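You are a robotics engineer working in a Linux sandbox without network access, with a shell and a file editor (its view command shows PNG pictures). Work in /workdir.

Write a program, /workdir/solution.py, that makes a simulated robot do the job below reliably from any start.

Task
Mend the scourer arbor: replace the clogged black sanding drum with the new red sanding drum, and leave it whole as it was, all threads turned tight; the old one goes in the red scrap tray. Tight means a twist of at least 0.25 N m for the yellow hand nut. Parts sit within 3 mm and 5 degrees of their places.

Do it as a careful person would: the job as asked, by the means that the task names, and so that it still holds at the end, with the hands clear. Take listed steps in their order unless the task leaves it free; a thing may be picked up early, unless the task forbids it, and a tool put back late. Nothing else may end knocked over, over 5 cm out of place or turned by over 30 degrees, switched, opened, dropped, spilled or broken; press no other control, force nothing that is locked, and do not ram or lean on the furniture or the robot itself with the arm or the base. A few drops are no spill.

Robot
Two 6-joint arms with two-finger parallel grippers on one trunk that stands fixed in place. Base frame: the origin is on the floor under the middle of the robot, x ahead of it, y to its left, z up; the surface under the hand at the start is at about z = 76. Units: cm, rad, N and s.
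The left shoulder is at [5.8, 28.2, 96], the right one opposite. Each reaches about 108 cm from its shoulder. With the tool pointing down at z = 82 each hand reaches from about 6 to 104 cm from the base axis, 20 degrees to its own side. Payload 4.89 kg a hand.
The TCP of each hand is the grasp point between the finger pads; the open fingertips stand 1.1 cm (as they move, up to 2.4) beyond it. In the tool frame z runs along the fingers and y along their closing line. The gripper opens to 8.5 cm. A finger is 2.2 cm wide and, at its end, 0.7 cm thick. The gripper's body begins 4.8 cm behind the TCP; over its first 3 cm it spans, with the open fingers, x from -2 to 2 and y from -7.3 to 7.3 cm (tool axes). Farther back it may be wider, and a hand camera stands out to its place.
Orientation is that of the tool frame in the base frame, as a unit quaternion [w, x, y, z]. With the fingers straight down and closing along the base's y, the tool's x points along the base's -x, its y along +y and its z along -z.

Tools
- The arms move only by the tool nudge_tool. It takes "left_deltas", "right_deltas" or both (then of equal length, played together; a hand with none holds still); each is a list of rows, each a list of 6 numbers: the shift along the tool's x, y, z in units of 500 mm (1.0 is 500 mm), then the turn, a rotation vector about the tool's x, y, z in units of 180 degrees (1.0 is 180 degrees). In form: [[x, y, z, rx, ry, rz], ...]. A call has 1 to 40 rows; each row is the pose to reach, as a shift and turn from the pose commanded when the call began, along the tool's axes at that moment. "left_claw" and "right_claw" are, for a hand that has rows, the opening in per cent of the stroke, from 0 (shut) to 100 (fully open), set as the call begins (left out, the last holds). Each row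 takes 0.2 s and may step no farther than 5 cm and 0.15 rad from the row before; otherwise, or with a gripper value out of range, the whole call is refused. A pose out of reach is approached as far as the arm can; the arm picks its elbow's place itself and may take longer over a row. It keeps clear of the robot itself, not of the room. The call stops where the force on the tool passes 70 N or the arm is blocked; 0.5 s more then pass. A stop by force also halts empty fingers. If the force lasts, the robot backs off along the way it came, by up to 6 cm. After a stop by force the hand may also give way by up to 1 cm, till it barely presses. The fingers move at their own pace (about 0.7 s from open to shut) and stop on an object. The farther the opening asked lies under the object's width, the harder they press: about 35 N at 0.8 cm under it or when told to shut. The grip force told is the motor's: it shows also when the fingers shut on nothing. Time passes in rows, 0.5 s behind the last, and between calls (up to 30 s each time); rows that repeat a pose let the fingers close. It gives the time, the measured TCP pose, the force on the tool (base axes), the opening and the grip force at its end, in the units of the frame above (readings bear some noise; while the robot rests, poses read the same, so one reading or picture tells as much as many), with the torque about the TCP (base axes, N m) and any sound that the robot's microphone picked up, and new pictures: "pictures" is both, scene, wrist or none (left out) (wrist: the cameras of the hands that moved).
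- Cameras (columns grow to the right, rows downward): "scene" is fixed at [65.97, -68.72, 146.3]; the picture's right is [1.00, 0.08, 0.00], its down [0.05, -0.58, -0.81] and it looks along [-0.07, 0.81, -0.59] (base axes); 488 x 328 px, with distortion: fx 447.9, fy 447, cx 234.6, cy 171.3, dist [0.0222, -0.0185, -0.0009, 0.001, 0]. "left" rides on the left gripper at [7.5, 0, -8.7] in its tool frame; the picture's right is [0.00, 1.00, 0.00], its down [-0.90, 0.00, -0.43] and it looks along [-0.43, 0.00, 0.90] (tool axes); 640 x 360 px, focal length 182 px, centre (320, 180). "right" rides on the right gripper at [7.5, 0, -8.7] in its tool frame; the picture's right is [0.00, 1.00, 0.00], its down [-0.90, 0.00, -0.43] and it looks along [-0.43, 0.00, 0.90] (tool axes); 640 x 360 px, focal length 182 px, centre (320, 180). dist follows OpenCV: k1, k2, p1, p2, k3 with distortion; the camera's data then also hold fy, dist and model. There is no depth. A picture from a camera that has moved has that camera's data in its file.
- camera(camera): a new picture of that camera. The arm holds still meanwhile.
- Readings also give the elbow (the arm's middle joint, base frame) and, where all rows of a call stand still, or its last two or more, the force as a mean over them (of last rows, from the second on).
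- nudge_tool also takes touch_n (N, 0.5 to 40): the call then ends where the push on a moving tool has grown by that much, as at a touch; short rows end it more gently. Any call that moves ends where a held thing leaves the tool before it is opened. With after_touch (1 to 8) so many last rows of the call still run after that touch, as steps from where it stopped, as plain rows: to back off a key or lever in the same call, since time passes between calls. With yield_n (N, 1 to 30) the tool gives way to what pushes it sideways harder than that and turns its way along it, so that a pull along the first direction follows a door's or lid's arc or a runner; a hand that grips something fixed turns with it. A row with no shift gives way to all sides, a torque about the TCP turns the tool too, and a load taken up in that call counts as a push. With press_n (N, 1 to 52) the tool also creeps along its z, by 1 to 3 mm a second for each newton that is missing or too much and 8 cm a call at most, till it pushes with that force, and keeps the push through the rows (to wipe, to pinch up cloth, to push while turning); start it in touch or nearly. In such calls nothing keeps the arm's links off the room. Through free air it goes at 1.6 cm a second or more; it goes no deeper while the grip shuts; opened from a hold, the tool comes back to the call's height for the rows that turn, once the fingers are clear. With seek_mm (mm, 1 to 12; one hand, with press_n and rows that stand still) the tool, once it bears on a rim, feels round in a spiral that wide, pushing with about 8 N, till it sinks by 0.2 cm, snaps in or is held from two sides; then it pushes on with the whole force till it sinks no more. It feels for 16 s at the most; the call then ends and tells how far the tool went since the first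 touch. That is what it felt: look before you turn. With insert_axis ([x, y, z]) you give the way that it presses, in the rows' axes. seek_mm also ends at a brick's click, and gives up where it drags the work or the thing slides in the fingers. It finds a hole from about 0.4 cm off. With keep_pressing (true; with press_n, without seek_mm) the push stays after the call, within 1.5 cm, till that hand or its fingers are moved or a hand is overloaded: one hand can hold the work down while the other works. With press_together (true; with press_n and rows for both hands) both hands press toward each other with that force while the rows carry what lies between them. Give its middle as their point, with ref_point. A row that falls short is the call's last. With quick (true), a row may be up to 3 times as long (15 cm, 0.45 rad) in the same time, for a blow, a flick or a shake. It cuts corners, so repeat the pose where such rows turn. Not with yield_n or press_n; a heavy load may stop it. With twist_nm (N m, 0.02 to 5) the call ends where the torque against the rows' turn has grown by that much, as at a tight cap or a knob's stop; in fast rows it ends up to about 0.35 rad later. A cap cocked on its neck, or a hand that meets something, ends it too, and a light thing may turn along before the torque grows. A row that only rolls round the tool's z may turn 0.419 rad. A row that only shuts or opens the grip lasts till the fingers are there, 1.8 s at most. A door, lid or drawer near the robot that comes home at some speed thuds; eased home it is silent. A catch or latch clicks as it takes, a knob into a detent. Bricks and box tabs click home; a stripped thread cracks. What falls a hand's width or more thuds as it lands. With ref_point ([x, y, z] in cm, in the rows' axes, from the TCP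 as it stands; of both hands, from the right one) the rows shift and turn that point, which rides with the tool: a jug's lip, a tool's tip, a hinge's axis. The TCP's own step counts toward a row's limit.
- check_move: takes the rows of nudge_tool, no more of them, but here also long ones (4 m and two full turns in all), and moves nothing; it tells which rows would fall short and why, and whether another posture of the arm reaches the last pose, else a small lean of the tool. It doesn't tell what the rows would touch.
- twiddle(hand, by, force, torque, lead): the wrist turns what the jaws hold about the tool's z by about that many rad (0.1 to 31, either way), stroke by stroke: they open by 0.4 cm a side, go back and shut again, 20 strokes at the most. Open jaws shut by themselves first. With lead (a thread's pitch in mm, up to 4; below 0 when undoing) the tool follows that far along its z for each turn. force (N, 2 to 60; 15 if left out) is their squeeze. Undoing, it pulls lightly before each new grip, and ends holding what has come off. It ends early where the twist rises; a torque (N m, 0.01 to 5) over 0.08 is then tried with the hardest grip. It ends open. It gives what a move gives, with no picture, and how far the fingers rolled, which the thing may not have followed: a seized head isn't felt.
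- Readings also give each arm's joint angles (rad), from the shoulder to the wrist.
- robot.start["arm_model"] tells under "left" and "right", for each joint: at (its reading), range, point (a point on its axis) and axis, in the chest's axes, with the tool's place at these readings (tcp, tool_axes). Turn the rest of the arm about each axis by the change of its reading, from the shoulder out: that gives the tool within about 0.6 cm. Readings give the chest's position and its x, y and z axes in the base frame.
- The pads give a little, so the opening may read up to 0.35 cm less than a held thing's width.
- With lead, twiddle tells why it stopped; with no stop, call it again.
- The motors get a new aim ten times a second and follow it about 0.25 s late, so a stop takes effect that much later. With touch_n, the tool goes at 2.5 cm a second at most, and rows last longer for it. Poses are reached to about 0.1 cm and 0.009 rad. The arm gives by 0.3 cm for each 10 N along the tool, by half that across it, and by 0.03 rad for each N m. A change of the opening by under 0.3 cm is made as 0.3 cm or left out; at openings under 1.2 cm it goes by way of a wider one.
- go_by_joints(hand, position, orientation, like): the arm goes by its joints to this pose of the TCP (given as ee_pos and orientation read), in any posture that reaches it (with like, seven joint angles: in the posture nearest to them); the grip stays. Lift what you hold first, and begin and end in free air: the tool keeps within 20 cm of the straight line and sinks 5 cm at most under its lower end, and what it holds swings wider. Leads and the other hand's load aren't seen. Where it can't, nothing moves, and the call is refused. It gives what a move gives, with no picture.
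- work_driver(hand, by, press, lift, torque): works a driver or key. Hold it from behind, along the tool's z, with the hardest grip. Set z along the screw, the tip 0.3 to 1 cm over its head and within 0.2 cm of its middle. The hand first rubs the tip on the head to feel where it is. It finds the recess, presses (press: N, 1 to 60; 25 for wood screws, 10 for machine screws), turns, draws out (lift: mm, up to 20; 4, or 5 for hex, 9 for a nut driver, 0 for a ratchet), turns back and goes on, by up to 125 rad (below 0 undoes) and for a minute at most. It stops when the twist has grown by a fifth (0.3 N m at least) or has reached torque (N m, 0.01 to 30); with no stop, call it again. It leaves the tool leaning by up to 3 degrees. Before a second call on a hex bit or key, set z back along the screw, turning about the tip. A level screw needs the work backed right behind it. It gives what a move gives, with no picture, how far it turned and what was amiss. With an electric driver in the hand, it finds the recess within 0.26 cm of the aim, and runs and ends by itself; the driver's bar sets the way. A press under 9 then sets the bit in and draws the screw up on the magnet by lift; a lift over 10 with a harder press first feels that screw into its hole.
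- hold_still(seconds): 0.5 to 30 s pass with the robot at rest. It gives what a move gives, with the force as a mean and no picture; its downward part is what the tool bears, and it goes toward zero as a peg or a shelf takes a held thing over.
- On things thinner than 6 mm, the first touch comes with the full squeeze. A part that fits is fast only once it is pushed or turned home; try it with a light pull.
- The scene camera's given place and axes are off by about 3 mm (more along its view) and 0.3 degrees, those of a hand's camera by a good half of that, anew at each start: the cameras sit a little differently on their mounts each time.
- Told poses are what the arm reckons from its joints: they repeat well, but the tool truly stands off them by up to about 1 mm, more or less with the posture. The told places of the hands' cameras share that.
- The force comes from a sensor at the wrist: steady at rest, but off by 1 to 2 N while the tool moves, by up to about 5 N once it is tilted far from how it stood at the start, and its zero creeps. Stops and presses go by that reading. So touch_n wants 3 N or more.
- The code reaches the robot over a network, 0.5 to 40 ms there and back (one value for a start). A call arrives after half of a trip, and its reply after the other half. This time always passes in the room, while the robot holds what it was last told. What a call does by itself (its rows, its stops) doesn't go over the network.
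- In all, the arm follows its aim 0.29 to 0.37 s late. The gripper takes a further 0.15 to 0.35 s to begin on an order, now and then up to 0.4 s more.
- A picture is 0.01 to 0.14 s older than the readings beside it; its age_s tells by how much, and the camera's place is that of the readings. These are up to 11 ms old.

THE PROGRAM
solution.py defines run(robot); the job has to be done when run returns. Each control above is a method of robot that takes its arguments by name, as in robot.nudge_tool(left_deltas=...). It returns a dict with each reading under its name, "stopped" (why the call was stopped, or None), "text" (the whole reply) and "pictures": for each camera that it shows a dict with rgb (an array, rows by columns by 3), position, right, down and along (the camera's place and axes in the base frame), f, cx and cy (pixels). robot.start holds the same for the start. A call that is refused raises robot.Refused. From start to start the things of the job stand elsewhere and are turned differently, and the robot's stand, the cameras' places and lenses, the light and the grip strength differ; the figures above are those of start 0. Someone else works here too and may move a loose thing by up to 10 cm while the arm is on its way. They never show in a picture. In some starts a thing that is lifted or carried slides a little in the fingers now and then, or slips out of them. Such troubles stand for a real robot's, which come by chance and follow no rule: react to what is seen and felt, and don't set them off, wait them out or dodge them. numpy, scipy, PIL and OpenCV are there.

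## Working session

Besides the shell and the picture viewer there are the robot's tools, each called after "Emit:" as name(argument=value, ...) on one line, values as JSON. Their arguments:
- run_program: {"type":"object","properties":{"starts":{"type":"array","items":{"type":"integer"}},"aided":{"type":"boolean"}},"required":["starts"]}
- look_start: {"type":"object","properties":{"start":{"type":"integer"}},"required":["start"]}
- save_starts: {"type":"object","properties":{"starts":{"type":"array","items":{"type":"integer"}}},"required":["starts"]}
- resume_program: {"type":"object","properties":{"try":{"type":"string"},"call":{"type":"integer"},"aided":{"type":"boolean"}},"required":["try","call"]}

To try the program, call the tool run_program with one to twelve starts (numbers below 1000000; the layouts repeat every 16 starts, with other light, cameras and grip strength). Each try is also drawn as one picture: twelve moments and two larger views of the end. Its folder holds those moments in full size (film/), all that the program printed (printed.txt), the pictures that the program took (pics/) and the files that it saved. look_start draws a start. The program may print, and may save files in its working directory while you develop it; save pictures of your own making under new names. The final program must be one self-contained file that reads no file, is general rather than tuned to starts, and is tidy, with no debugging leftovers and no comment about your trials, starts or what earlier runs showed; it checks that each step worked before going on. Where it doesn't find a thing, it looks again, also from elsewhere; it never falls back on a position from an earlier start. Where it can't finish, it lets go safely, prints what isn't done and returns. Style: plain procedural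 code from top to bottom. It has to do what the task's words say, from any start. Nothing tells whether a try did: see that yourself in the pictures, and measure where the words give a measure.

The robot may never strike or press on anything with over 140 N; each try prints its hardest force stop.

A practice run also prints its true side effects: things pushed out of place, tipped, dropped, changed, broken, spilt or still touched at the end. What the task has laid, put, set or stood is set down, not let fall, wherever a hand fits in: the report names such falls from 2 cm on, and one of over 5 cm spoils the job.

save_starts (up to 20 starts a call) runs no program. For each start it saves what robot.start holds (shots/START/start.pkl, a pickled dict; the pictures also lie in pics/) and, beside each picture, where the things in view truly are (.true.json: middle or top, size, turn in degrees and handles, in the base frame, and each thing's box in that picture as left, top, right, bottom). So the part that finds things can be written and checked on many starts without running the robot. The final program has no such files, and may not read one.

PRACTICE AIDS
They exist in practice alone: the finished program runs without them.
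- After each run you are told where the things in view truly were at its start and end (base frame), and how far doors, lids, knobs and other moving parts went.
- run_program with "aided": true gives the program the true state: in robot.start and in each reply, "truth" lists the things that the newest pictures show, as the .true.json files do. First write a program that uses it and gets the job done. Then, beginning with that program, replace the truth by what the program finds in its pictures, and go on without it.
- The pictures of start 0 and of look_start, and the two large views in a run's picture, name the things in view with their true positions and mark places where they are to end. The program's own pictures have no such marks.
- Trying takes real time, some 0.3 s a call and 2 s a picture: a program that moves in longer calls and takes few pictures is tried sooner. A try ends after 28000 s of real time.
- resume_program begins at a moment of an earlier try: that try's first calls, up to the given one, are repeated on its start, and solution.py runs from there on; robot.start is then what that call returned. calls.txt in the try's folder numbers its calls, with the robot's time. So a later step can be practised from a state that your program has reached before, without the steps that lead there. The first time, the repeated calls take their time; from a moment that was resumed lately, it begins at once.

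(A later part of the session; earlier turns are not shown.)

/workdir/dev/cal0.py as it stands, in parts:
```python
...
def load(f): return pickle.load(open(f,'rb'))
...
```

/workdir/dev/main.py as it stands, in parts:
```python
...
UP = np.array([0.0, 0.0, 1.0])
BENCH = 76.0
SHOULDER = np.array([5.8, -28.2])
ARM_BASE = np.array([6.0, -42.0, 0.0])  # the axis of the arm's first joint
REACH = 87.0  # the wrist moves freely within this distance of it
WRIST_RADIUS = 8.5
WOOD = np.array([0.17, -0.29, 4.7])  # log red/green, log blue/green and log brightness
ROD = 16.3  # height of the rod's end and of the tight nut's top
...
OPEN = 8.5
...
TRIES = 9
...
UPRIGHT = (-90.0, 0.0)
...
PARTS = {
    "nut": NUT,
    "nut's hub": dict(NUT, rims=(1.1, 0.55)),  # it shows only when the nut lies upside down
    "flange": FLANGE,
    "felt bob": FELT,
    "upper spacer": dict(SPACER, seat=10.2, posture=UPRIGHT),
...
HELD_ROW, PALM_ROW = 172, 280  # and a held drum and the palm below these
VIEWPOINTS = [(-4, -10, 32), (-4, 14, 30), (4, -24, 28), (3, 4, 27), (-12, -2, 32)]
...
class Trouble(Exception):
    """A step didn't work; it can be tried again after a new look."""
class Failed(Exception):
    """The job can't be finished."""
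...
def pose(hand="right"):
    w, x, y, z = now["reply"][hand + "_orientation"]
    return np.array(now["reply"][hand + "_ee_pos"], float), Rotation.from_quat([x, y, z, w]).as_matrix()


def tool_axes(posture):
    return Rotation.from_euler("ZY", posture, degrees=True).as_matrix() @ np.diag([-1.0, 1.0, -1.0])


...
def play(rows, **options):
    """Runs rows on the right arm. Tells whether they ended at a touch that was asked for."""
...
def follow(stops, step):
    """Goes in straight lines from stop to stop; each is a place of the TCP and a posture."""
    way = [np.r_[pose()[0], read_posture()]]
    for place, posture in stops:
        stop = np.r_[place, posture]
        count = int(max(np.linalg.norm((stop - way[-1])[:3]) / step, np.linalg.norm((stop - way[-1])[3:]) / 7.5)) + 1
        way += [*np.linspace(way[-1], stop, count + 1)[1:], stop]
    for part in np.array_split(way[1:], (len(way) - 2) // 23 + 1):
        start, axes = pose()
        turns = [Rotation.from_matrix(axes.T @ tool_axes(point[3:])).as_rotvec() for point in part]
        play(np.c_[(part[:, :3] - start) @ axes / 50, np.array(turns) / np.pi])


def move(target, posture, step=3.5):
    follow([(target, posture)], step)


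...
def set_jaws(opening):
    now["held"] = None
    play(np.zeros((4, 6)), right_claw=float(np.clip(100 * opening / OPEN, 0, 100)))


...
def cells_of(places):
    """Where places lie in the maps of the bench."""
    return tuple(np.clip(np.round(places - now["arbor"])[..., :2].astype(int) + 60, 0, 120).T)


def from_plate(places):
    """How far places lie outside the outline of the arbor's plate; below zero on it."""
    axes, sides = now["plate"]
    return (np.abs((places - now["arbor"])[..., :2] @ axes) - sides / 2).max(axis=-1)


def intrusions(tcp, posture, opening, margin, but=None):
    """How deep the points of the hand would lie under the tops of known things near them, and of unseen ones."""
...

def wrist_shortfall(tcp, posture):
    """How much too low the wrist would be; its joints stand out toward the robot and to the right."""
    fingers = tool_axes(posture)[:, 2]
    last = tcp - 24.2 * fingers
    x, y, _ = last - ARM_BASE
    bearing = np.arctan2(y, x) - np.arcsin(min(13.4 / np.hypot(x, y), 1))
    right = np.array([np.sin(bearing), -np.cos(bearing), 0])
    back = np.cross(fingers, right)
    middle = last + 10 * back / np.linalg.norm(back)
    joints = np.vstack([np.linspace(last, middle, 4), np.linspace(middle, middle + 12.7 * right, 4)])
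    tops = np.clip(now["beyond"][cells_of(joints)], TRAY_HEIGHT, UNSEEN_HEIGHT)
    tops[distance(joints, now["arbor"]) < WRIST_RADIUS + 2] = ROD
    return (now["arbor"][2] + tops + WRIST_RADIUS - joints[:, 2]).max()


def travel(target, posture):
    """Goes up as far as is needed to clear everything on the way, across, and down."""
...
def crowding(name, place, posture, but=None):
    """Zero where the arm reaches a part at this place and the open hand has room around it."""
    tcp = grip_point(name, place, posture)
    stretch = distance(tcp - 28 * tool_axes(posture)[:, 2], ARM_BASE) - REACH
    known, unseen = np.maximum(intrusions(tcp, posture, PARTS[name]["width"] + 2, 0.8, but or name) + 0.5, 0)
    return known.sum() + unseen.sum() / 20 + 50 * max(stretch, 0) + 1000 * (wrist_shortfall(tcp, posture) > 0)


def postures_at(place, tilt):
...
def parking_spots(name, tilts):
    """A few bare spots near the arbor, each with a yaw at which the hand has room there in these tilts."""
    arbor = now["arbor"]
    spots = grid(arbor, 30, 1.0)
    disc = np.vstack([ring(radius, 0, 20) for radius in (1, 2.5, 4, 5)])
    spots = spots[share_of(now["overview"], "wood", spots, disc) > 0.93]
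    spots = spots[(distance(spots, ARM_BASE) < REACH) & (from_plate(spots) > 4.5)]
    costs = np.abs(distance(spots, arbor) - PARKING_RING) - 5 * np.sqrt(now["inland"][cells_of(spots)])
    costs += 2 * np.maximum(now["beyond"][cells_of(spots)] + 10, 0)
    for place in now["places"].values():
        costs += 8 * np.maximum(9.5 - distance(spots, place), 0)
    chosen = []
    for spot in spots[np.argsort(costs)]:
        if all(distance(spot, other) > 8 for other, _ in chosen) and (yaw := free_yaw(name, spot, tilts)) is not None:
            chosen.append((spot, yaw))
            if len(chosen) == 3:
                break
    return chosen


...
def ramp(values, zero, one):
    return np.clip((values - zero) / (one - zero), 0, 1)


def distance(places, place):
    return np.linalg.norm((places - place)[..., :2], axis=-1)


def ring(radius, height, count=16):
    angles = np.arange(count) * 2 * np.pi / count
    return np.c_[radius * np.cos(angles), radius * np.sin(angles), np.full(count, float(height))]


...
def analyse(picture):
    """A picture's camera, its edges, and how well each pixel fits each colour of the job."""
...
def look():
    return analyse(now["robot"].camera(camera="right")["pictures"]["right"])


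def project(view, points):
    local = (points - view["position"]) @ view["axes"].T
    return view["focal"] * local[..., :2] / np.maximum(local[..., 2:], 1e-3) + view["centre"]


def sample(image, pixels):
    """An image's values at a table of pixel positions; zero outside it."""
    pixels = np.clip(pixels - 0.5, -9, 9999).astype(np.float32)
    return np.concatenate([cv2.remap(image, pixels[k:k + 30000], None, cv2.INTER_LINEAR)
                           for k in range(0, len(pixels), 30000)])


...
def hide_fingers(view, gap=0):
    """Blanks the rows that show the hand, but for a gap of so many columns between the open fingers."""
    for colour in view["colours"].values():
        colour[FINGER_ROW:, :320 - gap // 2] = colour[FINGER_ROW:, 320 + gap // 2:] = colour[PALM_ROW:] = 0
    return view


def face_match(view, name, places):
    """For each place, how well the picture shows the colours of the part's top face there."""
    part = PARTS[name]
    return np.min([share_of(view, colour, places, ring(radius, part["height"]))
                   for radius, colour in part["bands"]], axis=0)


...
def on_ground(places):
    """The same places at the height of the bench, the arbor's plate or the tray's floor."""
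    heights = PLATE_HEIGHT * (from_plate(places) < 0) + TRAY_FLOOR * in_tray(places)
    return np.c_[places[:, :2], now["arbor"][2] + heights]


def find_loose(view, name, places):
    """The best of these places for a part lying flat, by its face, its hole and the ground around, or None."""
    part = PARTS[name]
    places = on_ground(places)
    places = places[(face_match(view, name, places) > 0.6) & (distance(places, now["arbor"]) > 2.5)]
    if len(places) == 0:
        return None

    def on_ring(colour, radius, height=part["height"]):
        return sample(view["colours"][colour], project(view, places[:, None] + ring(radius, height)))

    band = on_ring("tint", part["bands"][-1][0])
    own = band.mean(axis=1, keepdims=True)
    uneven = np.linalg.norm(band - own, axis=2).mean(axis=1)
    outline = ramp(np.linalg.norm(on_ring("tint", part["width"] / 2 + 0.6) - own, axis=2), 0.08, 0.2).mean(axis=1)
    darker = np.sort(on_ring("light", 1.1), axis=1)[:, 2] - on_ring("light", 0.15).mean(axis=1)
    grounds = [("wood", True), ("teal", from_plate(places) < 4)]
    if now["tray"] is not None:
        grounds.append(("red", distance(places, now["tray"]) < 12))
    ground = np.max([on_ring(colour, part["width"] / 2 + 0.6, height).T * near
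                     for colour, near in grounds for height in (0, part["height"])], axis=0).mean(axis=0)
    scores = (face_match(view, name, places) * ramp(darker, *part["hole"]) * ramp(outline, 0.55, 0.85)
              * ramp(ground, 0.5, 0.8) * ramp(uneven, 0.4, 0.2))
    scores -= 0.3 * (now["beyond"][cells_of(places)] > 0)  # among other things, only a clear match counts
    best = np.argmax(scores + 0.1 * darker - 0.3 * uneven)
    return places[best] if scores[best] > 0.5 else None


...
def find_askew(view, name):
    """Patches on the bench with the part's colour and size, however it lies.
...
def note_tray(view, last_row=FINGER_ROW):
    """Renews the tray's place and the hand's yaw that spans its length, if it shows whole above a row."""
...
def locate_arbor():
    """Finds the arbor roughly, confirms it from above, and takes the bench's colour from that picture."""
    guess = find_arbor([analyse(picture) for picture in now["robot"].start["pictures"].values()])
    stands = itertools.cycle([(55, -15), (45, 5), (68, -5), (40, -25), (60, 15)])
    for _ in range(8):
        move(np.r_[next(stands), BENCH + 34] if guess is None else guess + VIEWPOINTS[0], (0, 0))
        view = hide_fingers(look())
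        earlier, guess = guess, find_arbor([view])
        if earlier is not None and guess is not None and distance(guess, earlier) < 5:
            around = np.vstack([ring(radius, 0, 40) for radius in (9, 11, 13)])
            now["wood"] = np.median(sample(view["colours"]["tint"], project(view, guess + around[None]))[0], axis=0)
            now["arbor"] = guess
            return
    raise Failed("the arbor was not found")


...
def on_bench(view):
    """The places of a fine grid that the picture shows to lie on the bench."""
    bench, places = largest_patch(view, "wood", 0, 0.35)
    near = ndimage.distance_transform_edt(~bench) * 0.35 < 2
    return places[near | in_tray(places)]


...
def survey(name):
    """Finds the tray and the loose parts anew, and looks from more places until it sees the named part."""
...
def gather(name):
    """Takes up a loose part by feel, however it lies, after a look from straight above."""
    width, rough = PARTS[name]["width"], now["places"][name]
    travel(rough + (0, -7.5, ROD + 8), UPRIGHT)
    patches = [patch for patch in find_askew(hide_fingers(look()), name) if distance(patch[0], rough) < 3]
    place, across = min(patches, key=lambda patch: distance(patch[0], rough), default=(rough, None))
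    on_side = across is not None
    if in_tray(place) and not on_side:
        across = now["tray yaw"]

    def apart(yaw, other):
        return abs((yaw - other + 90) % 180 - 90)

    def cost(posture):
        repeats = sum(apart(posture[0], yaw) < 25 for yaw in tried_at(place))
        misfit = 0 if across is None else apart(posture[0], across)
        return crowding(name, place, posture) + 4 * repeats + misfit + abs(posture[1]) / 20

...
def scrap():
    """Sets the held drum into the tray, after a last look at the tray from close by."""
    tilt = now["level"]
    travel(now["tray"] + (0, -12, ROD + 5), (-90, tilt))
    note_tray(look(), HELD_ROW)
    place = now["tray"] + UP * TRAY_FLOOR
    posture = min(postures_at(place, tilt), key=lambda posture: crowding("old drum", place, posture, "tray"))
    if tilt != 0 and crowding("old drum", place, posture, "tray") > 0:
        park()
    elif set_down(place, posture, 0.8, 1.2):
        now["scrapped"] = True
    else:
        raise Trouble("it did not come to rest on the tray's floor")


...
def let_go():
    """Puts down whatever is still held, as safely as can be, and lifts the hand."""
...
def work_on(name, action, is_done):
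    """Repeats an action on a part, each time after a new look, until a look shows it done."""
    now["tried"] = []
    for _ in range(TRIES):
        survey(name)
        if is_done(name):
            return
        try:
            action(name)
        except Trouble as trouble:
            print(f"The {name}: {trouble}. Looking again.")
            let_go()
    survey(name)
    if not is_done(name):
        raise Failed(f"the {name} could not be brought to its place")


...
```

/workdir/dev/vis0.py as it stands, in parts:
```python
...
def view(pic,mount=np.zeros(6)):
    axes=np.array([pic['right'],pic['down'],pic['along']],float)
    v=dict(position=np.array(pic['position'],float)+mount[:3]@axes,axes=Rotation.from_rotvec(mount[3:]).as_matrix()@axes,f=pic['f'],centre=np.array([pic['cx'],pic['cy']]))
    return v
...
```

```bash
cd /workdir && cat dev/kin.py && echo ------- && cat dev/tail.py && echo ------- && cat dev/crops.py && echo ------ && cat dev/test_far.py && echo ------ && cat dev/mkresume.py && echo ---- && cat dev/tr.sh && ls runs | tail -50
```

```text
import pickle,numpy as np,sys
from scipy.spatial.transform import Rotation as Rot
from scipy.optimize import least_squares
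sys.path.insert(0,'dev')
from lib0 import tool
M=pickle.load(open('shots/0/start.pkl','rb'))['arm_model']['right']
def fk(q):
    R=np.eye(3);t=np.zeros(3);pts=[]
    for a,p,ax,qq in zip(M['at'],M['point'],M['axis'],q):
        p=np.array(p);pts.append(R@p+t)
        Rj=Rot.from_rotvec(np.array(ax)*(qq-a)).as_matrix()
        t=t+R@(p-Rj@p);R=R@Rj
    return R@np.array(M['tcp'])+t+[0,0,96],R@np.array(M['tool_axes']).T,np.array(pts)+[0,0,96]
def ik(p,R,q):
    def f(q):
        pp,RR,_=fk(q);return np.r_[pp-p,30*Rot.from_matrix(RR@R.T).as_rotvec()]
    s=least_squares(f,q);return s.x,np.linalg.norm(s.fun)
if __name__=='__main__':
  for P in ((46,-1,96),(76,4,98),(76,4,82),(30,-30,78),(30,12,78),(85,-30,78),(86,12,78),(66,29,80)):
    print(P)
    for h in (0,20,40,60,90,120,150):
        q=np.array(M['at'])
        for a in np.linspace(0,1,8): q,e=ik(np.array(P)*a+np.array([52,-20,111])*(1-a),tool((h-180)*a,-45*a),q)
        pts=fk(q)[2]
        print('   h',h,np.round(q[[0,1,3,4,5,6]],2),round(e,2),'w1',np.round(pts[4]),'wc',np.round(pts[6]))
-------


# ---- development only: tracing
import functools as _ft, os as _os
np.set_printoptions(precision=2, suppress=True, linewidth=200)
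_log = open("trace.txt", "w")
_count = [0]
def _say(*a):
    print(f"{now['reply']['t']:6.0f}", *a, file=_log, flush=True)
def _rel(x):
    if isinstance(x, np.ndarray) and x.shape == (3,) and "arbor" in now and x[2] > 50: return x - now["arbor"]
    return x
def _short(x):
    if isinstance(x, dict): return "view"
    if isinstance(x, np.ndarray) and x.size > 6: return f"<{len(x)}>"
    if isinstance(x, (tuple, list)): return "(" + " ".join(_short(y) for y in x) + ")"
    if isinstance(x, float): return f"{x:.2f}"
    return str(_rel(x)) if not callable(x) else x.__name__
def _wrap(name, enter=False):
    f = globals()[name]
    @_ft.wraps(f)
    def g(*a, **k):
        if enter: _say("==", name, _short(a))
        r = f(*a, **k)
        if not enter: _say("  ", name, _short(a), "->", _short(r))
        return r
    globals()[name] = g
for _n in "fit_part find_on_rod find_askew parking_spots feel_down".split(): _wrap(_n)
for _n in "take_off put_on gather hover_over pick turn_nut_over set_down scrap grip_on_rod aim_at_rod thread_on unscrew tighten let_go lift_off_rod".split(): _wrap(_n, True)
_call, _look, _survey, _measure, _see = call, look, survey, measure_arbor, see_grip
def call(control, **k):
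    r = _call(control, **k)
    heard = [l for l in r["text"].split("\n") if l.startswith("heard")]
    if r["stopped"] or heard or control == "twiddle" or "press_n" in k or "right_claw" in k or (k.get("right_deltas") and len(k["right_deltas"]) == 2 and k["right_deltas"][0][:5] == [0] * 5):
        _say("   call", control, [x for x in k if "deltas" not in x], _rel(pose()[0]), "F", r.get("right_mean force", r["right_ft_force"]), "Tz", r["right_wrist_torque"][2], "w", r["right_gripper_width"], "g", r["right_grip_force"], (r["stopped"] or "")[:130], heard or "", r.get("fingers rolled", ""))
    return r
def look():
    import pickle
    r = now["robot"].camera(camera="right")
    p = r["pictures"]["right"]
    _count[0] += 1
    d = dict(p, truth=r.get("truth"), now={k: v for k, v in now.items() if k not in ("robot", "reply", "overview")}, tcp=pose())
    pickle.dump(d, open(f"p{_count[0]:03d}.pkl", "wb"))
    now["truth"] = r.get("truth")
    _say("   look", _count[0])
    return analyse(p)
def _true(name):
    key = {"upper spacer": "spacer", "lower spacer": "spacer", "old drum": "black", "new drum": "new red", "blue drum": "blue", "felt bob": "felt"}.get(name, name)
    return [(np.array(t["centre"]) - UP * PARTS[name]["height"] / 2 - now["arbor"], t.get("tilt")) for t in now["truth"] or [] if key in t["name"] and "size" in t]
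def survey(name):
    try: _survey(name)
    finally: _say("survey", name, "rod", _rel(now["on rod"]), "tray", _rel(now["tray"]), {k: tuple(np.round(_rel(v)[:2], 1).tolist()) for k, v in now["places"].items()}, _true(name) or "")
def measure_arbor():
    _measure()
    _say("arbor", now["arbor"], "mount", now["mount"] * [1, 1, 1, 57, 57, 57], {k: v - now["arbor"] for k, v in now["rod"].items()}, "wood", now["wood"])
def see_grip():
    r = _see()
    _say("   grip", r, "off-nominal", pose()[1] @ (now["offset"] - grip_offset(now["held"], now["level"])), "at", _rel(held_place()), _true(now["held"]) or "")
    return r
-------
import sys, pickle, numpy as np, cv2
sys.path.insert(0,'dev'); import main as M
def load(path):
    d=pickle.load(open(path,'rb')); M.now.clear(); M.now.update(d['now']); return d
def crop(path, centre=(0,0,9), half=32, scale=5):
    d=load(path); v=M.placed_camera(d, M.now['mount'])
    c=M.project(v, M.now['arbor']+np.array(centre)).round().astype(int)
    im=np.pad(d['rgb'],((half,half),(half,half),(0,0)))[c[1]:c[1]+2*half, c[0]:c[0]+2*half]
    im=cv2.resize(im,None,fx=scale,fy=scale,interpolation=cv2.INTER_CUBIC)
    cv2.putText(im,path.replace('runs/','')[:-4],(2,12),0,0.4,(0,255,0))
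    return im
def sheet(ims, cols, out='pics/m.png'):
    while len(ims)%cols: ims.append(np.zeros_like(ims[0]))
    cv2.imwrite(out, np.vstack([np.hstack(ims[i:i+cols]) for i in range(0,len(ims),cols)])[...,::-1])
def surveys(run):
    last=None
    for l in open(run+'/trace.txt'):
        w=l.split()
        if len(w)>2 and w[1]=='look': last=int(w[2])
        if len(w)>2 and w[1]=='survey': yield l.split('survey ')[1].split(' rod')[0], 'rod None' not in l, f"{run}/p{last:03d}.pkl"
if __name__=='__main__':
    ims=[]
    for run in sys.argv[1:]:
        s=list(surveys(run))
        for nm in ('lower spacer','upper spacer'):
            x=[p for n,on,p in s if n==nm]
            ims+=[crop(x[-2]),crop(x[-1])]
    sheet(ims,4)
------
import sys,glob,pickle,numpy as np
sys.path.insert(0,'dev'); import main as M; from crops import *
from multiprocessing import Pool
_c=M.contrast; last=[]
def contrast(*a): last.append(_c(*a)); return last[-1]
M.contrast=contrast
def one(p):
    d=load(p)
    if 'inland' not in M.now or M.now['tray'] is None: return []
    A=M.now['arbor']; tcp,ax=d['tcp']
    if abs(ax[1,1]-1)>0.01 or tcp[2]-A[2]<25: return []
    v=M.hide_fingers(M.analyse(d),124); out=[]
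    spots=M.on_bench(v); far=spots[spots[:,0]>A[0]+12.5]
    known=dict(M.now['places'])
    for nm in M.PARTS:
        if nm in ("nut's hub",'upper spacer'): continue
        f=M.find_loose(v,nm,far)
        if f is not None: out.append(('FAR',p,nm,(f-A)[:2].round(1).tolist()))
        M.now['places']={}; last.clear()
        fs=M.find_askew(v,nm)
        for (pl,_),c in zip(fs,last):
            real=any(M.distance(pl,q)<2 for q in known.values())
            out.append(('ASK',p,nm,(pl-A)[:2].round(1).tolist(),real,round(float(c),2)))
    return out
if __name__=='__main__':
    ps=[p for r in sys.argv[2:] for p in sorted(glob.glob(r+'/p*.pkl'))][::int(sys.argv[1])]
    res=sum(Pool(6).map(one,ps,8),[]); pickle.dump(res,open('/tmp/far.pkl','wb'))
    for r in res:
        if r[0]=='FAR': print(*r)
    for nm in M.PARTS:
        for real in (True,False):
            c=[r[5] for r in res if r[0]=='ASK' and r[2]==nm and r[4]==real]
            if c: print(nm,real,len(c),np.percentile(c,[0,2,10,50,90,98,100]).round(2))
------
import sys,pickle,numpy as np
saved=pickle.load(open(sys.argv[1],'rb'))['now']
keep={k:saved[k] for k in ('wood','mount','rod','places','tried','tray','tray yaw','held','fitted','scrapped','twist','arbor')}
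np.set_printoptions(precision=6)
print(f'''

# ---- development only: go on from a saved state
def run(robot):
    array = np.array; float32 = np.float32
    now.clear(); now.update({keep!r}, robot=robot, reply=robot.start)
    call("hold_still", seconds=0.5)
    map_bench()
    steps = [(f"fit the {{name}}", name, put_on, is_on) for name in {sys.argv[2].split(",")!r}]
    try:
        while steps:
            work_on(*steps[0][1:]); steps.pop(0)
        print("Done")
    except (Failed, Trouble, robot.Refused) as reason:
        print("Stopped", reason)
''')
----
#!/bin/bash
# usage: tr.sh run from to
awk -v a=$2 -v b=$3 '$1>=a && $1<=b' runs/$1/trace.txt | grep -v "find_on_rod" | sed 's/stopped in row [0-9]* (right hand)://; s/the force on the tool changed.*/TOUCH/; s/tray \[[^]]*\] //; s/array//g; s/call nudge_tool//; s/  */ /g' | cut -c1-${4:-220}
015_start20
015_start21
016_start22
016_start23
016_start24
016_start25
016_start26
016_start27
017_start28
017_start30
017_start33
018_start36
018_start37
018_start38
018_start39
018_start40
018_start41
018_start42
018_start43
018_start44
018_start45
018_start46
018_start47
019_start29
019_start31
019_start32
019_start34
019_start35
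019_start47
020_start32
020_start36
020_start38
020_start41
020_start45
020_start47
021_start48
021_start49
021_start50
021_start51
021_start52
021_start53
021_start54
021_start55
021_start56
021_start57
021_start58
021_start59
022_start52
023_start52
024_start52
```

```bash
cd /workdir && cat dev/inject.py && echo ------- && cat dev/inject_nut.py && echo ------- && cat dev/test_park.py && python -c "
import pickle
s=pickle.load(open('shots/0/start.pkl','rb'))
import pprint
pprint.pprint(s['arm_model']['right'])
"; ls shots | head -30
```

```text
# ---- development only: parts are laid somewhere else than the program believes; extra views
_rng = np.random.default_rng()
_park, _work = park, work_on
_done = set()
def park(later=()):
    name, tilt, A = now["held"], now["level"], now["arbor"]
    if name not in _done and _rng.random() < 0.7:
        _done.add(name)
        planned = parking_spots(name, {tilt})[0][0]
        free = now["beyond"]; now["beyond"] = free.copy(); now["beyond"][:78, 25:80] = 0
        r = PARTS[name]["width"] / 2
        for _ in range(300):
            a = _rng.uniform(0, 2 * np.pi); spot = planned + _rng.uniform(7, 10) * np.array([np.cos(a), np.sin(a), 0])
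            if not (-19 + r < spot[0] - A[0] < 16.5 - r and -33 < spot[1] - A[1] < 19): continue
            if from_plate(spot) < r + 0.7 or any(distance(spot, p) < r + PARTS[o]["width"] / 2 + 0.7 for o, p in now["places"].items()): continue
            yaw = free_yaw(name, spot, [tilt])
            if yaw is not None:
                _say("INJECT moved", name, _rel(planned), _rel(spot))
                ok = set_down(spot, (yaw, tilt), 1.6, 0.9)
                now["beyond"] = free
                if ok:
                    now["places"][name] = planned
                    return
                break
        now["beyond"] = free
    return _park(later)
def work_on(name, action, is_done):
    _work(name, action, is_done)
    if _rng.random() < 0.35:
        for viewpoint in VIEWPOINTS[1:]:
            travel(now["arbor"] + viewpoint, (0, 0)); look()
-------


# ---- development only: fault injection to exercise the recovery
_rng = np.random.default_rng()
_park, _set_down = park, set_down
_done = set()
def _drop():
    name = now["held"]
    _say("INJECT", name, _rel(held_place()))
    w = PARTS[name]["width"]
    call("nudge_tool", right_deltas=[[0] * 6] * 3, right_claw=(w + 0.7) / 8.5 * 100)
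    call("nudge_tool", right_deltas=[[0] * 6] * 3, right_claw=(w - PARTS[name]["squeeze"]) / 8.5 * 100)
    call("hold_still", seconds=1.5)
    raise Trouble("injected slip")
def set_down(place, posture, *a):
    name = now["held"]
    if name == "old drum" and name not in _done:
        _done.add(name)
        travel(place + UP * 9 - tool_axes(posture) @ now["offset"], posture)
        _drop()
    return _set_down(place, posture, *a)
def park(*a):
    name = now["held"]
    if name == "nut" and name not in _done:
        _done.add(name)
        _park(QUARTER_TURN)
        place = now["places"]["nut"]
        yaw = free_yaw("nut", place, QUARTER_TURN)
        begin, end = [(yaw, tilt) for tilt in QUARTER_TURN]
        heights = (NUT["height"] - KNOB / 2, NUT["width"] / 2, KNOB / 2)
        for corner, before, after in zip((0.7, -0.8), heights, heights[1:]):
            knob = np.array([corner, 0, fingertip(NUT["width"]) - 0.25])
            target = place + UP * before - tool_axes(begin) @ knob
            travel(target + UP * HOVER, begin)
            set_jaws(5.8); look()
            grasp("nut", place, target, begin)
            shift(UP * 3, 0.5); look()
            move(place + UP * (after + 2.5) - tool_axes(end) @ knob, end, 1.0)
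            feel_down(3.5); look()
            set_jaws(NUT["width"] + 2)
            shift(UP * HOVER, 1.5); look()
            _say("INJECT turned", _true("nut"))
        return
    return _park(*a)
-------
import sys,glob,pickle,time,numpy as np,cv2
sys.path.insert(0,'dev'); import main as M; from crops import *
ims=[]
for run in sys.argv[1:]:
    s=list(surveys(run))
    if not s: continue
    d=load(s[0][2]); 
    M.move=lambda *a:None; M.look=lambda: M.analyse(d)
    M.map_bench()
    v=M.hide_fingers(M.analyse(d)); M.now['overview']=v; A=M.now['arbor']
    M.note_tray(v); M.now['places']={}; M.now['on rod']=None
    M.find_parts(v,'new drum')
    out=[]; t0=time.time()
    for nm in M.KEPT:
        sp=[x[0] for x in M.parking_spots(nm,[M.PARTS[nm]['posture'][1]])]
        if not sp: out.append(None); continue
        M.now['places'][nm]=sp[0]; out.append((sp[0]-A)[:2].round().astype(int).tolist()+[len(sp)])
    free=[M.free_yaw(nm,p,[M.PARTS[nm]['posture'][1]]) is not None for nm,p in M.now['places'].items()]
    print(run[5:],A[:2].round(),M.now['plate'][1].round(1),M.now['plate'][0][0].round(2),(M.now['places']['new drum']-A)[:2].round(),out,'ALLFREE' if all(free) else free,round(time.time()-t0,1))
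    M.now['places'].pop('new drum')
    print('      7th',[((s-A)[:2].round().tolist(),y) for s,y in M.parking_spots('new drum',{0.0,45.0})], 'nut flip', [((s-A)[:2].round().tolist(),y) for s,y in M.parking_spots('nut',{0.0,*M.QUARTER_TURN})])
{'at': [0.17157, 0.00262, 0.0, 1.64462, 1.64829, 1.56975, 0.17174],
 'axis': [[0.0, 0.0, 1.0],
          [-0.1708, 0.9853, 0.0],
          [0.0, 0.0, 0.0],
          [-0.1708, 0.9853, 0.0],
          [0.1708, -0.9853, 0.0],
          [-0.9853, -0.1708, -0.0012],
          [0.001, 0.0012, -1.0]],
 'point': [[6.0, -42.0, 0.0],
           [3.64, -28.4, 0.0],
           [3.64, -28.4, 0.0],
           [5.99, -41.29, 42.5],
           [44.5, -34.62, 39.51],
           [42.33, -22.1, 39.51],
           [52.19, -20.38, 29.52]],
 'range': [[-2.96706, 2.96706],
           [-1.65806, 1.95477],
           [0.0, 0.0],
           [0.03491, 2.86234],
           [-1.15192, 4.76475],
           [-2.96706, 2.96706],
           [-3.05433, 3.05433]],
 'slides': [False, False, False, False, False, False, False],
 'tcp': [52.21, -20.37, 15.32],
 'tool_axes': [[-1.0, 0.0001, -0.001],
               [0.0001, 1.0, 0.0012],
               [0.001, 0.0012, -1.0]]}
0
1
10
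11
12
13
14
15
16
17
18
19
2
20
21
22
23
24
25
26
27
28
29
3
30
31
32
33
34
35
```

```bash
cd /workdir && cat runs/024_start52/printed.txt; dev/tr.sh 024_start52 0 9999 200 | head -90; tail -30 runs/024_start52/calls.txt | cut -c1-200
```

```text
The lower spacer: the hand met something on the way down. Looking again.
The lower spacer: the fingers did not close on it. Looking again.
The lower spacer: the hand met something on the way down. Looking again.
The lower spacer: the hand met something on the way down. Looking again.
Stopped the lower spacer was not found
 581 look 1
 582 look 2
 582 survey lower spacer rod None {'nut': (-4.9, -14.0), 'flange': (5.5, -14.0), 'felt bob': (-10.6, 10.0), 'upper spacer': (-12.8, -7.0), 'blue drum': (-1.9, 14.0), 'lower spacer': (19.1, -4.7), 'old
 582 == put_on (lower spacer)
 582 == take_off (lower spacer)
 582 == gather (lower spacer)
 586 look 3
 586 find_askew (view lower spacer) -> ()
 589 ['right_claw'] [ 15.37 -11.52 25.18] F [-0.9, 0.08, 0.02] Tz -0.01 w 5.64 g 0.1 
 595 ['touch_n'] [ 15.31 -11.49 12.13] F [-1.5, 0.3, 1.2] Tz 0.0 w 5.64 g 0.0 TOUCH
 595 feel_down (16.80 0.50 4) -> True
 595 == let_go ()
 604 ['right_claw'] [ -3.92 -10.07 31.98] F [-0.57, 0.38, -0.33] Tz 0.01 w 8.53 g 0.0 
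 604 look 4
 606 look 5
 606 survey lower spacer rod None {'nut': (-4.9, -14.0), 'flange': (5.5, -14.0), 'felt bob': (-11.0, 10.0), 'upper spacer': (-12.8, -7.0), 'blue drum': (-1.9, 14.0), 'lower spacer': (6.5, -7.5), 'old 
 606 == put_on (lower spacer)
 606 == take_off (lower spacer)
 606 == gather (lower spacer)
 610 look 6
 610 find_askew (view lower spacer) -> ()
 619 ['right_claw'] [ 6.53 -7.45 23.88] F [-0.96, -0.17, 0.2] Tz -0.03 w 5.64 g 0.1 
 627 feel_down (16.80 0.50 4) -> False
 632 ['touch_n'] [ 6.5 -7.47 2.05] F [-0.9, 0.1, 1.8] Tz 0.0 w 5.64 g 0.1 TOUCH
 632 feel_down (6.00 0.25 4) -> True
 636 ['right_claw'] [ 6.49 -7.48 2.62] F [-1.14, -0.05, -0.43] Tz -0.02 w 2.24 g 0.0 
 637 ['right_claw'] [ 6.49 -7.48 2.62] F [-1.12, -0.05, -0.43] Tz -0.02 w 2.24 g 0.0 
 639 ['right_claw'] [ 6.49 -7.48 2.62] F [-1.11, -0.02, -0.42] Tz -0.03 w 4.73 g 0.0 
 639 == let_go ()
 649 ['right_claw'] [ -3.91 -10. 32.05] F [-0.74, 0.32, -0.39] Tz -0.02 w 8.53 g 0.0 
 649 look 7
 649 survey lower spacer rod None {'nut': (-4.9, -14.0), 'flange': (5.5, -14.0), 'felt bob': (-10.6, 10.0), 'upper spacer': (-12.8, -7.0), 'blue drum': (-1.9, 14.0), 'lower spacer': (19.1, -5.0), 'old
 649 == put_on (lower spacer)
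 649 == take_off (lower spacer)
 649 == gather (lower spacer)
 652 look 8
 652 find_askew (view lower spacer) -> ()
 656 ['right_claw'] [ 15.62 -11.82 25.25] F [-1.08, 0.1, 0.15] Tz -0.01 w 5.64 g 0.0 
 662 ['touch_n'] [ 15.59 -11.82 12.17] F [-1.3, 0.1, 1.3] Tz 0.0 w 5.64 g 0.5 TOUCH
 662 feel_down (16.80 0.50 4) -> True
 662 == let_go ()
 671 ['right_claw'] [-3.96 -9.98 32.03] F [-0.77, 0.06, 0.03] Tz -0.03 w 8.53 g 0.0 
 671 look 9
 671 survey lower spacer rod None {'nut': (-4.9, -14.0), 'flange': (5.5, -14.0), 'felt bob': (-10.6, 10.0), 'upper spacer': (-12.8, -7.0), 'blue drum': (-1.9, 14.0), 'lower spacer': (18.8, -4.7), 'old
 671 == put_on (lower spacer)
 671 == take_off (lower spacer)
 671 == gather (lower spacer)
 674 look 10
 674 find_askew (view lower spacer) -> ()
 677 ['right_claw'] [ 15.45 -11.63 25.18] F [-0.83, -0.14, -0.33] Tz -0.02 w 5.64 g 0.0 
 684 ['touch_n'] [ 15.44 -11.63 12.17] F [-1.7, 0.1, 1.2] Tz -0.05 w 5.64 g 0.0 TOUCH
 684 feel_down (16.80 0.50 4) -> True
 684 == let_go ()
 692 ['right_claw'] [ -3.96 -10.07 31.94] F [-0.53, 0.14, -0.08] Tz -0.03 w 8.53 g 0.1 
 692 look 11
 695 look 12
 698 look 13
 701 look 14
 703 look 15
 703 find_askew (view lower spacer) -> ()
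 703 find_askew (view lower spacer) -> ()
 703 find_askew (view lower spacer) -> ()
 703 find_askew (view lower spacer) -> ()
 703 find_askew (view lower spacer) -> ()
 703 survey lower spacer rod None {'nut': (-4.9, -14.0), 'flange': (5.5, -14.0), 'felt bob': (-11.0, 9.6), 'upper spacer': (-12.8, -7.0), 'blue drum': (-1.9, 14.0), 'old drum': (-9.5, 25.6)} 
226 649.3 s nudge_tool
227 649.3 s camera
228 652.4 s nudge_tool
229 652.5 s camera
230 653.8 s nudge_tool
231 655.6 s nudge_tool
232 661.9 s nudge_tool
233 663.9 s hold_still
234 665.5 s nudge_tool
235 668.6 s nudge_tool
236 670.6 s nudge_tool
237 670.6 s camera
238 673.8 s nudge_tool
239 673.8 s camera
240 675.2 s nudge_tool
241 677.2 s nudge_tool
242 683.5 s nudge_tool
243 685.5 s hold_still
244 687.1 s nudge_tool
245 690.3 s nudge_tool
246 692.3 s nudge_tool
247 692.4 s camera
248 694.8 s nudge_tool
249 694.8 s camera
250 698.2 s nudge_tool
251 698.2 s camera
252 700.8 s nudge_tool
253 700.8 s camera
254 702.7 s nudge_tool
255 702.7 s camera
```

```bash
cd /workdir && cp dev/main.py dev/main_v3.py && python - <<'EOF'
import re
s=open('dev/main.py').read()

s=s.replace('''ARM_BASE = np.array([6.0, -42.0, 0.0])  # the axis of the arm's first joint
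REACH = 87.0  # the wrist moves freely within this distance of it
''','''ARM_BASE = np.array([6.0, -42.0, 96.0])  # where the axes of the arm's first two joints cross
REACH = 80.0  # the wrist's first joint moves freely within this distance of it
''')

s=s.replace('''def wrist_shortfall(tcp, posture):
    """How much too low the wrist would be; its joints stand out toward the robot and to the right."""
    fingers = tool_axes(posture)[:, 2]
    last = tcp - 24.2 * fingers
    x, y, _ = last - ARM_BASE
    bearing = np.arctan2(y, x) - np.arcsin(min(13.4 / np.hypot(x, y), 1))
    right = np.array([np.sin(bearing), -np.cos(bearing), 0])
    back = np.cross(fingers, right)
    middle = last + 10 * back / np.linalg.norm(back)
    joints = np.vstack([np.linspace(last, middle, 4), np.linspace(middle, middle + 12.7 * right, 4)])
    tops =''','''def wrist_joints(tcp, posture):
    """Points along the wrist, from its last joint to its first; it stands out toward the robot and to the right."""
    fingers = tool_axes(posture)[:, 2]
    last = tcp - 24.2 * fingers
    x, y, _ = last - ARM_BASE
    bearing = np.arctan2(y, x) - np.arcsin(min(13.4 / np.hypot(x, y), 1))
    right = np.array([np.sin(bearing), -np.cos(bearing), 0])
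    back = np.cross(fingers, right)
    middle = last + 10 * back / np.linalg.norm(back)
    return np.vstack([np.linspace(last, middle, 4), np.linspace(middle, middle + 12.7 * right, 4)])


def stretch(tcp, posture):
    """How far a pose lies beyond the arm's easy reach."""
    return max(np.linalg.norm(wrist_joints(tcp, posture)[-1] - ARM_BASE) - REACH, 0)


def wrist_shortfall(tcp, posture):
    """How much too low the wrist would be."""
    joints = wrist_joints(tcp, posture)
    tops =''')
open('dev/main.py','w').write(s)
EOF
cat > /tmp/t.py <<'EOF'
import sys,numpy as np
sys.path.insert(0,'dev'); import main as M, kin as K
np.set_printoptions(precision=1,suppress=True)
rng=np.random.default_rng(0)
for _ in range(14):
    P=np.array([rng.uniform(75,95),rng.uniform(-25,30),rng.uniform(78,108)]); post=(float(rng.choice([-135,-90,0,45,-45])),float(rng.choice([0,-25,45])))
    q=np.array(K.M['at'])
    for a in np.linspace(0,1,10): q,e=K.ik(P*a+np.array([52,-20,111])*(1-a),M.tool_axes(np.array(post)*a),q)
    w=M.wrist_joints(P,post)[-1]
    print(P,post,'dist',round(np.linalg.norm(w-M.ARM_BASE),1),'ik err',round(e,2),'elbow',round(q[3],2),w,K.fk(q)[2][4])
for A in ((76,4),(71,4),(76,-1),(46,-1)):
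    A=np.array([*A,76.])
    print(A,[round(np.linalg.norm(M.wrist_joints(A+v,(0,0))[-1]-M.ARM_BASE),1) for v in M.VIEWPOINTS], 'scrap',[round(np.linalg.norm(M.wrist_joints(A+(-10,13,21.3),(-90,t))[-1]-M.ARM_BASE),1) for t in (0,45,-25)])
EOF
python /tmp/t.py
```

```text
[ 87.7 -10.2  79.2] (-135.0, 0.0) dist 77.1 ik err 0.0 elbow 0.68 [ 80.7 -24.7 103.4] [ 80.7 -24.7 103.4]
[91.3 25.2 96.2] (-45.0, 45.0) dist 103.8 ik err 16.13 elbow 0.0 [ 99.6  -2.2 116.9] [ 81.  -12.8 110. ]
[ 85.9  26.4 102.5] (45.0, 0.0) dist 99.2 ik err 13.22 elbow 0.0 [ 84.5  10.3 126.7] [ 71.9  -0.1 120. ]
[ 92.1 -23.2  99.9] (-45.0, 0.0) dist 82.1 ik err 0.32 elbow 0.0 [ 83.  -36.5 124.1] [ 82.6 -36.5 123.9]
[92.3  4.8 87. ] (0.0, -25.0) dist 79.6 ik err 0.0 elbow 0.46 [ 78.5 -10.5 105. ] [ 78.5 -10.5 105. ]
[ 75.6 -18.2  98.1] (0.0, -25.0) dist 57.0 ik err 0.0 elbow 1.6 [ 58.5 -32.2 115.9] [ 58.5 -32.2 115.9]
[ 87.3  -3.9 107.9] (-45.0, 45.0) dist 93.9 ik err 8.89 elbow 0.0 [ 92.6 -29.7 130.2] [ 81.2 -33.2 126.6]
[88.7 10.8 98.7] (45.0, -25.0) dist 80.6 ik err 0.0 elbow 0.32 [ 77.8 -11.7 116.6] [ 77.8 -11.7 116.6]
[77.7 14.7 93.8] (-90.0, 0.0) dist 83.4 ik err 1.25 elbow 0.0 [ 75.4  -1.3 118. ] [ 74.1  -2.3 117.4]
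[ 84.7  23.9 106. ] (0.0, -25.0) dist 89.4 ik err 6.05 elbow 0.0 [ 74.3   8.1 124.4] [ 69.3   3.3 120.8]
[86.4 -7.3 95.8] (0.0, -25.0) dist 70.3 ik err 0.0 elbow 1.07 [ 71.  -22.1 113.7] [ 71.  -22.1 113.7]
[82.8 24.  84.8] (45.0, -25.0) dist 81.2 ik err 0.0 elbow 0.21 [ 74.5   1.1 102.6] [ 74.5   1.1 102.6]
[ 76.7  20.8 101.6] (-90.0, 0.0) dist 88.8 ik err 5.29 elbow 0.0 [ 75.3   4.7 125.8] [ 70.3   0.4 123.2]
[ 92.5 -21.8  88.1] (0.0, 0.0) dist 79.5 ik err 0.0 elbow 0.46 [ 83.6 -35.2 112.3] [ 83.6 -35.2 112.3]
[76.  4. 76.] [np.float64(73.5), np.float64(85.3), np.float64(73.5), np.float64(83.5), np.float64(71.4)] scrap [np.float64(77.4), np.float64(64.4), np.float64(85.2)]
[71.  4. 76.] [np.float64(69.7), np.float64(82.0), np.float64(69.1), np.float64(79.7), np.float64(68.0)] scrap [np.float64(74.1), np.float64(60.4), np.float64(82.2)]
[76. -1. 76.] [np.float64(71.5), np.float64(82.3), np.float64(72.3), np.float64(81.0), np.float64(68.9)] scrap [np.float64(74.1), np.float64(61.6), np.float64(81.5)]
[46. -1. 76.] [np.float64(50.8), np.float64(64.2), np.float64(47.7), np.float64(59.6), np.float64(51.1)] scrap [np.float64(56.4), np.float64(39.3), np.float64(65.9)]
```

```bash
cd /workdir && python - <<'EOF'
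s=open('dev/main.py').read()
def rep(a,b):
    global s
    assert s.count(a)==1,(s.count(a),a)
    s=s.replace(a,b)

rep('''        play(np.c_[(part[:, :3] - start) @ axes / 50, np.array(turns) / np.pi])
''','''        play(np.c_[(part[:, :3] - start) @ axes / 50, np.array(turns) / np.pi])
        if np.linalg.norm(pose()[0] - part[-1, :3]) > 1.5:
            raise Trouble("the arm fell short of its goal")
''')

rep('''def wrist_shortfall(tcp, posture):''','''def within_reach(tcp, posture):
    """A place of the TCP, drawn back toward the robot if the arm's reach demands it."""
    return tcp - (1.5 * stretch(tcp, posture), 0, 0)


def wrist_shortfall(tcp, posture):''')

rep('''    stretch = distance(tcp - 28 * tool_axes(posture)[:, 2], ARM_BASE) - REACH
    known, unseen = np.maximum(intrusions(tcp, posture, PARTS[name]["width"] + 2, 0.8, but or name) + 0.5, 0)
    return known.sum() + unseen.sum() / 20 + 50 * max(stretch, 0) + 1000 * (wrist_shortfall(tcp, posture) > 0)
''','''    known, unseen = np.maximum(intrusions(tcp, posture, PARTS[name]["width"] + 2, 0.8, but or name) + 0.5, 0)
    arm = 100 * stretch(tcp + UP * (ROD + 3), posture) + 1000 * (wrist_shortfall(tcp, posture) > 0)
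    return known.sum() + unseen.sum() / 20 + arm
''')

rep('''    spots = spots[(distance(spots, ARM_BASE) < REACH) & (from_plate(spots) > 4.5)]
''','''    spots = spots[(distance(spots, ARM_BASE) < REACH + 7) & (from_plate(spots) > 4.5)]
''')

rep('''def project(view, points):''','''def look_from(place, posture):
    """A picture from a place, or from as near to it as the arm reaches; an empty hand opens for it."""
    travel(within_reach(place, posture), posture)
    if not now["held"] and now["reply"]["right_gripper_width"] < OPEN - 0.5:
        set_jaws(OPEN)
    return look()


def project(view, points):''')

rep('''        move(np.r_[next(stands), BENCH + 34] if guess is None else guess + VIEWPOINTS[0], (0, 0))
''','''        stand = np.r_[next(stands), BENCH + 34] if guess is None else guess + VIEWPOINTS[0]
        move(within_reach(stand, (0, 0)), (0, 0))
''')

rep('''        travel(now["arbor"] + viewpoint, (0, 0))
        if now["reply"]["right_gripper_width"] < OPEN - 0.5:
            set_jaws(OPEN)
        views.append(hide_fingers(look(), gap=124))
''','''        views.append(hide_fingers(look_from(now["arbor"] + viewpoint, (0, 0)), gap=124))
''')

rep('''    travel(rough + (0, -7.5, ROD + 8), UPRIGHT)
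    patches = [patch for patch in find_askew(hide_fingers(look()), name) if distance(patch[0], rough) < 3]
''','''    view = hide_fingers(look_from(rough + (0, -7.5, ROD + 8), UPRIGHT))
    patches = [patch for patch in find_askew(view, name) if distance(patch[0], rough) < 3]
''')
rep('4 * repeats','10 * repeats')
rep('''    travel(now["tray"] + (0, -12, ROD + 5), (-90, tilt))
    note_tray(look(), HELD_ROW)
''','''    note_tray(look_from(now["tray"] + (0, -12, ROD + 5), (-90, tilt)), HELD_ROW)
''')
rep('''    for _ in range(TRIES):
        survey(name)
        if is_done(name):
            return
        try:
            action(name)
        except Trouble as trouble:
            print(f"The {name}: {trouble}. Looking again.")
            let_go()
    survey(name)
    if not is_done(name):
        raise Failed(f"the {name} could not be brought to its place")
''','''    for tries_left in range(TRIES, -1, -1):
        try:
            survey(name)
            if is_done(name):
                return
            if tries_left:
                action(name)
        except Trouble as trouble:
            print(f"The {name}: {trouble}. Looking again.")
            let_go()
    raise Failed(f"the {name} could not be brought to its place")
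''')
rep('''    places = places[(face_match(view, name, places) > 0.6) & (distance(places, now["arbor"]) > 2.5)]
    if len(places) == 0:
''','''    places = places[(face_match(view, name, places) > 0.6) & (distance(places, now["arbor"]) > 2.5)]
    places = places[~behind_rod(view, places + UP * part["height"])]
    if len(places) == 0:
''')
rep('''def find_loose(view, name, places):''','''def behind_rod(view, places):
    sights = np.linspace(places, view["position"], 40)
    return ((distance(sights, now["arbor"]) < 0.9) & (sights[..., 2] < now["arbor"][2] + ROD + 0.5)).any(axis=0)


def find_loose(view, name, places):''')
open('dev/main.py','w').write(s)
EOF
cat > dev/feat_far.py <<'EOF'
import sys,glob,pickle,numpy as np
sys.path.insert(0,'dev'); import main as M; from crops import *
from main import *
from multiprocessing import Pool
def feats(view,name,places):
    now=M.now; part = PARTS[name]
    places = on_ground(places)
    places = places[(face_match(view, name, places) > 0.45) & (distance(places, now["arbor"]) > 2.5)]
    places = places[~behind_rod(view, places + UP * part["height"])]
    if len(places) == 0: return None
    def on_ring(colour, radius, height=part["height"]):
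        return sample(view["colours"][colour], project(view, places[:, None] + ring(radius, height)))
    band = on_ring("tint", part["bands"][-1][0])
    own = band.mean(axis=1, keepdims=True)
    uneven = np.linalg.norm(band - own, axis=2).mean(axis=1)
    outline = ramp(np.linalg.norm(on_ring("tint", part["width"] / 2 + 0.6) - own, axis=2), 0.08, 0.2).mean(axis=1)
    darker = np.sort(on_ring("light", 1.1), axis=1)[:, 2] - on_ring("light", 0.15).mean(axis=1)
    grounds = [("wood", True), ("teal", from_plate(places) < 4)]
    if now["tray"] is not None: grounds.append(("red", distance(places, now["tray"]) < 12))
    ground = np.max([on_ring(colour, part["width"] / 2 + 0.6, height).T * near for colour, near in grounds for height in (0, part["height"])], axis=0).mean(axis=0)
    face=face_match(view,name,places)
    scores = (face * ramp(darker, *part["hole"]) * ramp(outline, 0.55, 0.85)* ramp(ground, 0.5, 0.8) * ramp(uneven, 0.4, 0.2))
    keep=scores>0.3
    return np.c_[(places-now['arbor'])[:,:2],scores,face,darker,outline,ground,uneven,now['beyond'][cells_of(places)]][keep]
def one(p):
    try: d=load(p)
    except Exception: return []
    if 'inland' not in M.now or M.now['tray'] is None or 'beyond' not in M.now: return []
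    A=M.now['arbor']; tcp,ax=d['tcp']
    if abs(ax[1,1]-1)>0.01 or tcp[2]-A[2]<25: return []
    v=M.hide_fingers(M.analyse(d),124); out=[]
    spots=M.on_bench(v); far=spots[spots[:,0]>A[0]+12.5]
    for nm in M.PARTS:
        if nm in ("nut's hub",'upper spacer'): continue
        f=feats(v,nm,far)
        if f is not None and len(f): out.append((p,nm,f))
    return out
if __name__=='__main__':
    ps=[p for r in sys.argv[2:] for p in sorted(glob.glob(r+'/p*.pkl'))][::int(sys.argv[1])]
    print(len(ps))
    res=sum(Pool(2).map(one,ps,8),[]); pickle.dump(res,open('/tmp/featfar.pkl','wb'))
EOF
time python dev/feat_far.py 1 runs/024_start52 runs/021_start52 runs/020_start3[26] runs/020_start4[157] 2>&1 | tail; python - <<'EOF'
import pickle,numpy as np
np.set_printoptions(precision=2,suppress=True,linewidth=200)
res=pickle.load(open('/tmp/featfar.pkl','rb'))
print(len(res))
for p,nm,f in res[:90]:
    b=f[np.argmax(f[:,2]+0.1*f[:,4]-0.3*f[:,7])]
    print(p[5:-4],nm,b)
EOF
```

```text
615
18
024_start52/p002 lower spacer [19.1  -4.7   0.97  0.97  1.18  1.    1.    0.03  5.  ]
024_start52/p002 old drum [34.15 -4.35  0.36  0.47 -0.08  0.91  0.79  0.24 20.  ]
024_start52/p004 flange [19.1  -4.7   0.48  0.48  1.28  1.    1.    0.11  5.  ]
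024_start52/p004 lower spacer [18.75 -5.05  0.61  0.61  1.61  1.    1.    0.13  5.  ]
024_start52/p007 lower spacer [19.1  -5.05  0.84  0.84  1.45  1.    1.    0.06  5.  ]
024_start52/p009 lower spacer [18.75 -4.7   0.96  0.96  1.3   1.    1.    0.06  5.  ]
024_start52/p011 lower spacer [18.75 -4.7   0.69  0.69  1.26  1.    1.    0.06  5.  ]
024_start52/p013 felt bob [ 21.2  -33.05   0.57   0.58   0.25   0.9    0.82   0.19   7.  ]
024_start52/p013 lower spacer [ 21.9  -29.55   0.61   0.72   0.7    0.85   0.76   0.18   8.  ]
024_start52/p014 flange [19.1  -5.05  0.48  0.48  1.36  1.    1.    0.13  5.  ]
024_start52/p015 lower spacer [18.4  -5.05  0.35  0.46  0.31  1.    1.    0.25  4.  ]
021_start52/p013 old drum [34.15 -4.35  0.35  0.45  0.1   0.92  0.76  0.23 20.  ]
021_start52/p015 old drum [33.8  -4.35  0.37  0.47 -0.13  0.9   0.81  0.24 20.  ]
021_start52/p016 old drum [34.15 -4.35  0.33  0.46 -0.03  0.93  0.78  0.25 20.  ]
021_start52/p018 old drum [33.8  -4.    0.39  0.51 -0.17  0.95  0.79  0.24 20.  ]
021_start52/p019 old drum [33.45 -4.    0.38  0.46 -0.11  0.87  0.81  0.23 19.  ]
021_start52/p021 old drum [34.15 -4.35  0.35  0.45  0.13  0.93  0.77  0.23 20.  ]
021_start52/p022 old drum [33.8  -4.35  0.35  0.45  0.03  0.87  0.81  0.25 20.  ]
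real	0m4.170s
user	0m2.818s
sys	0m1.132s
```

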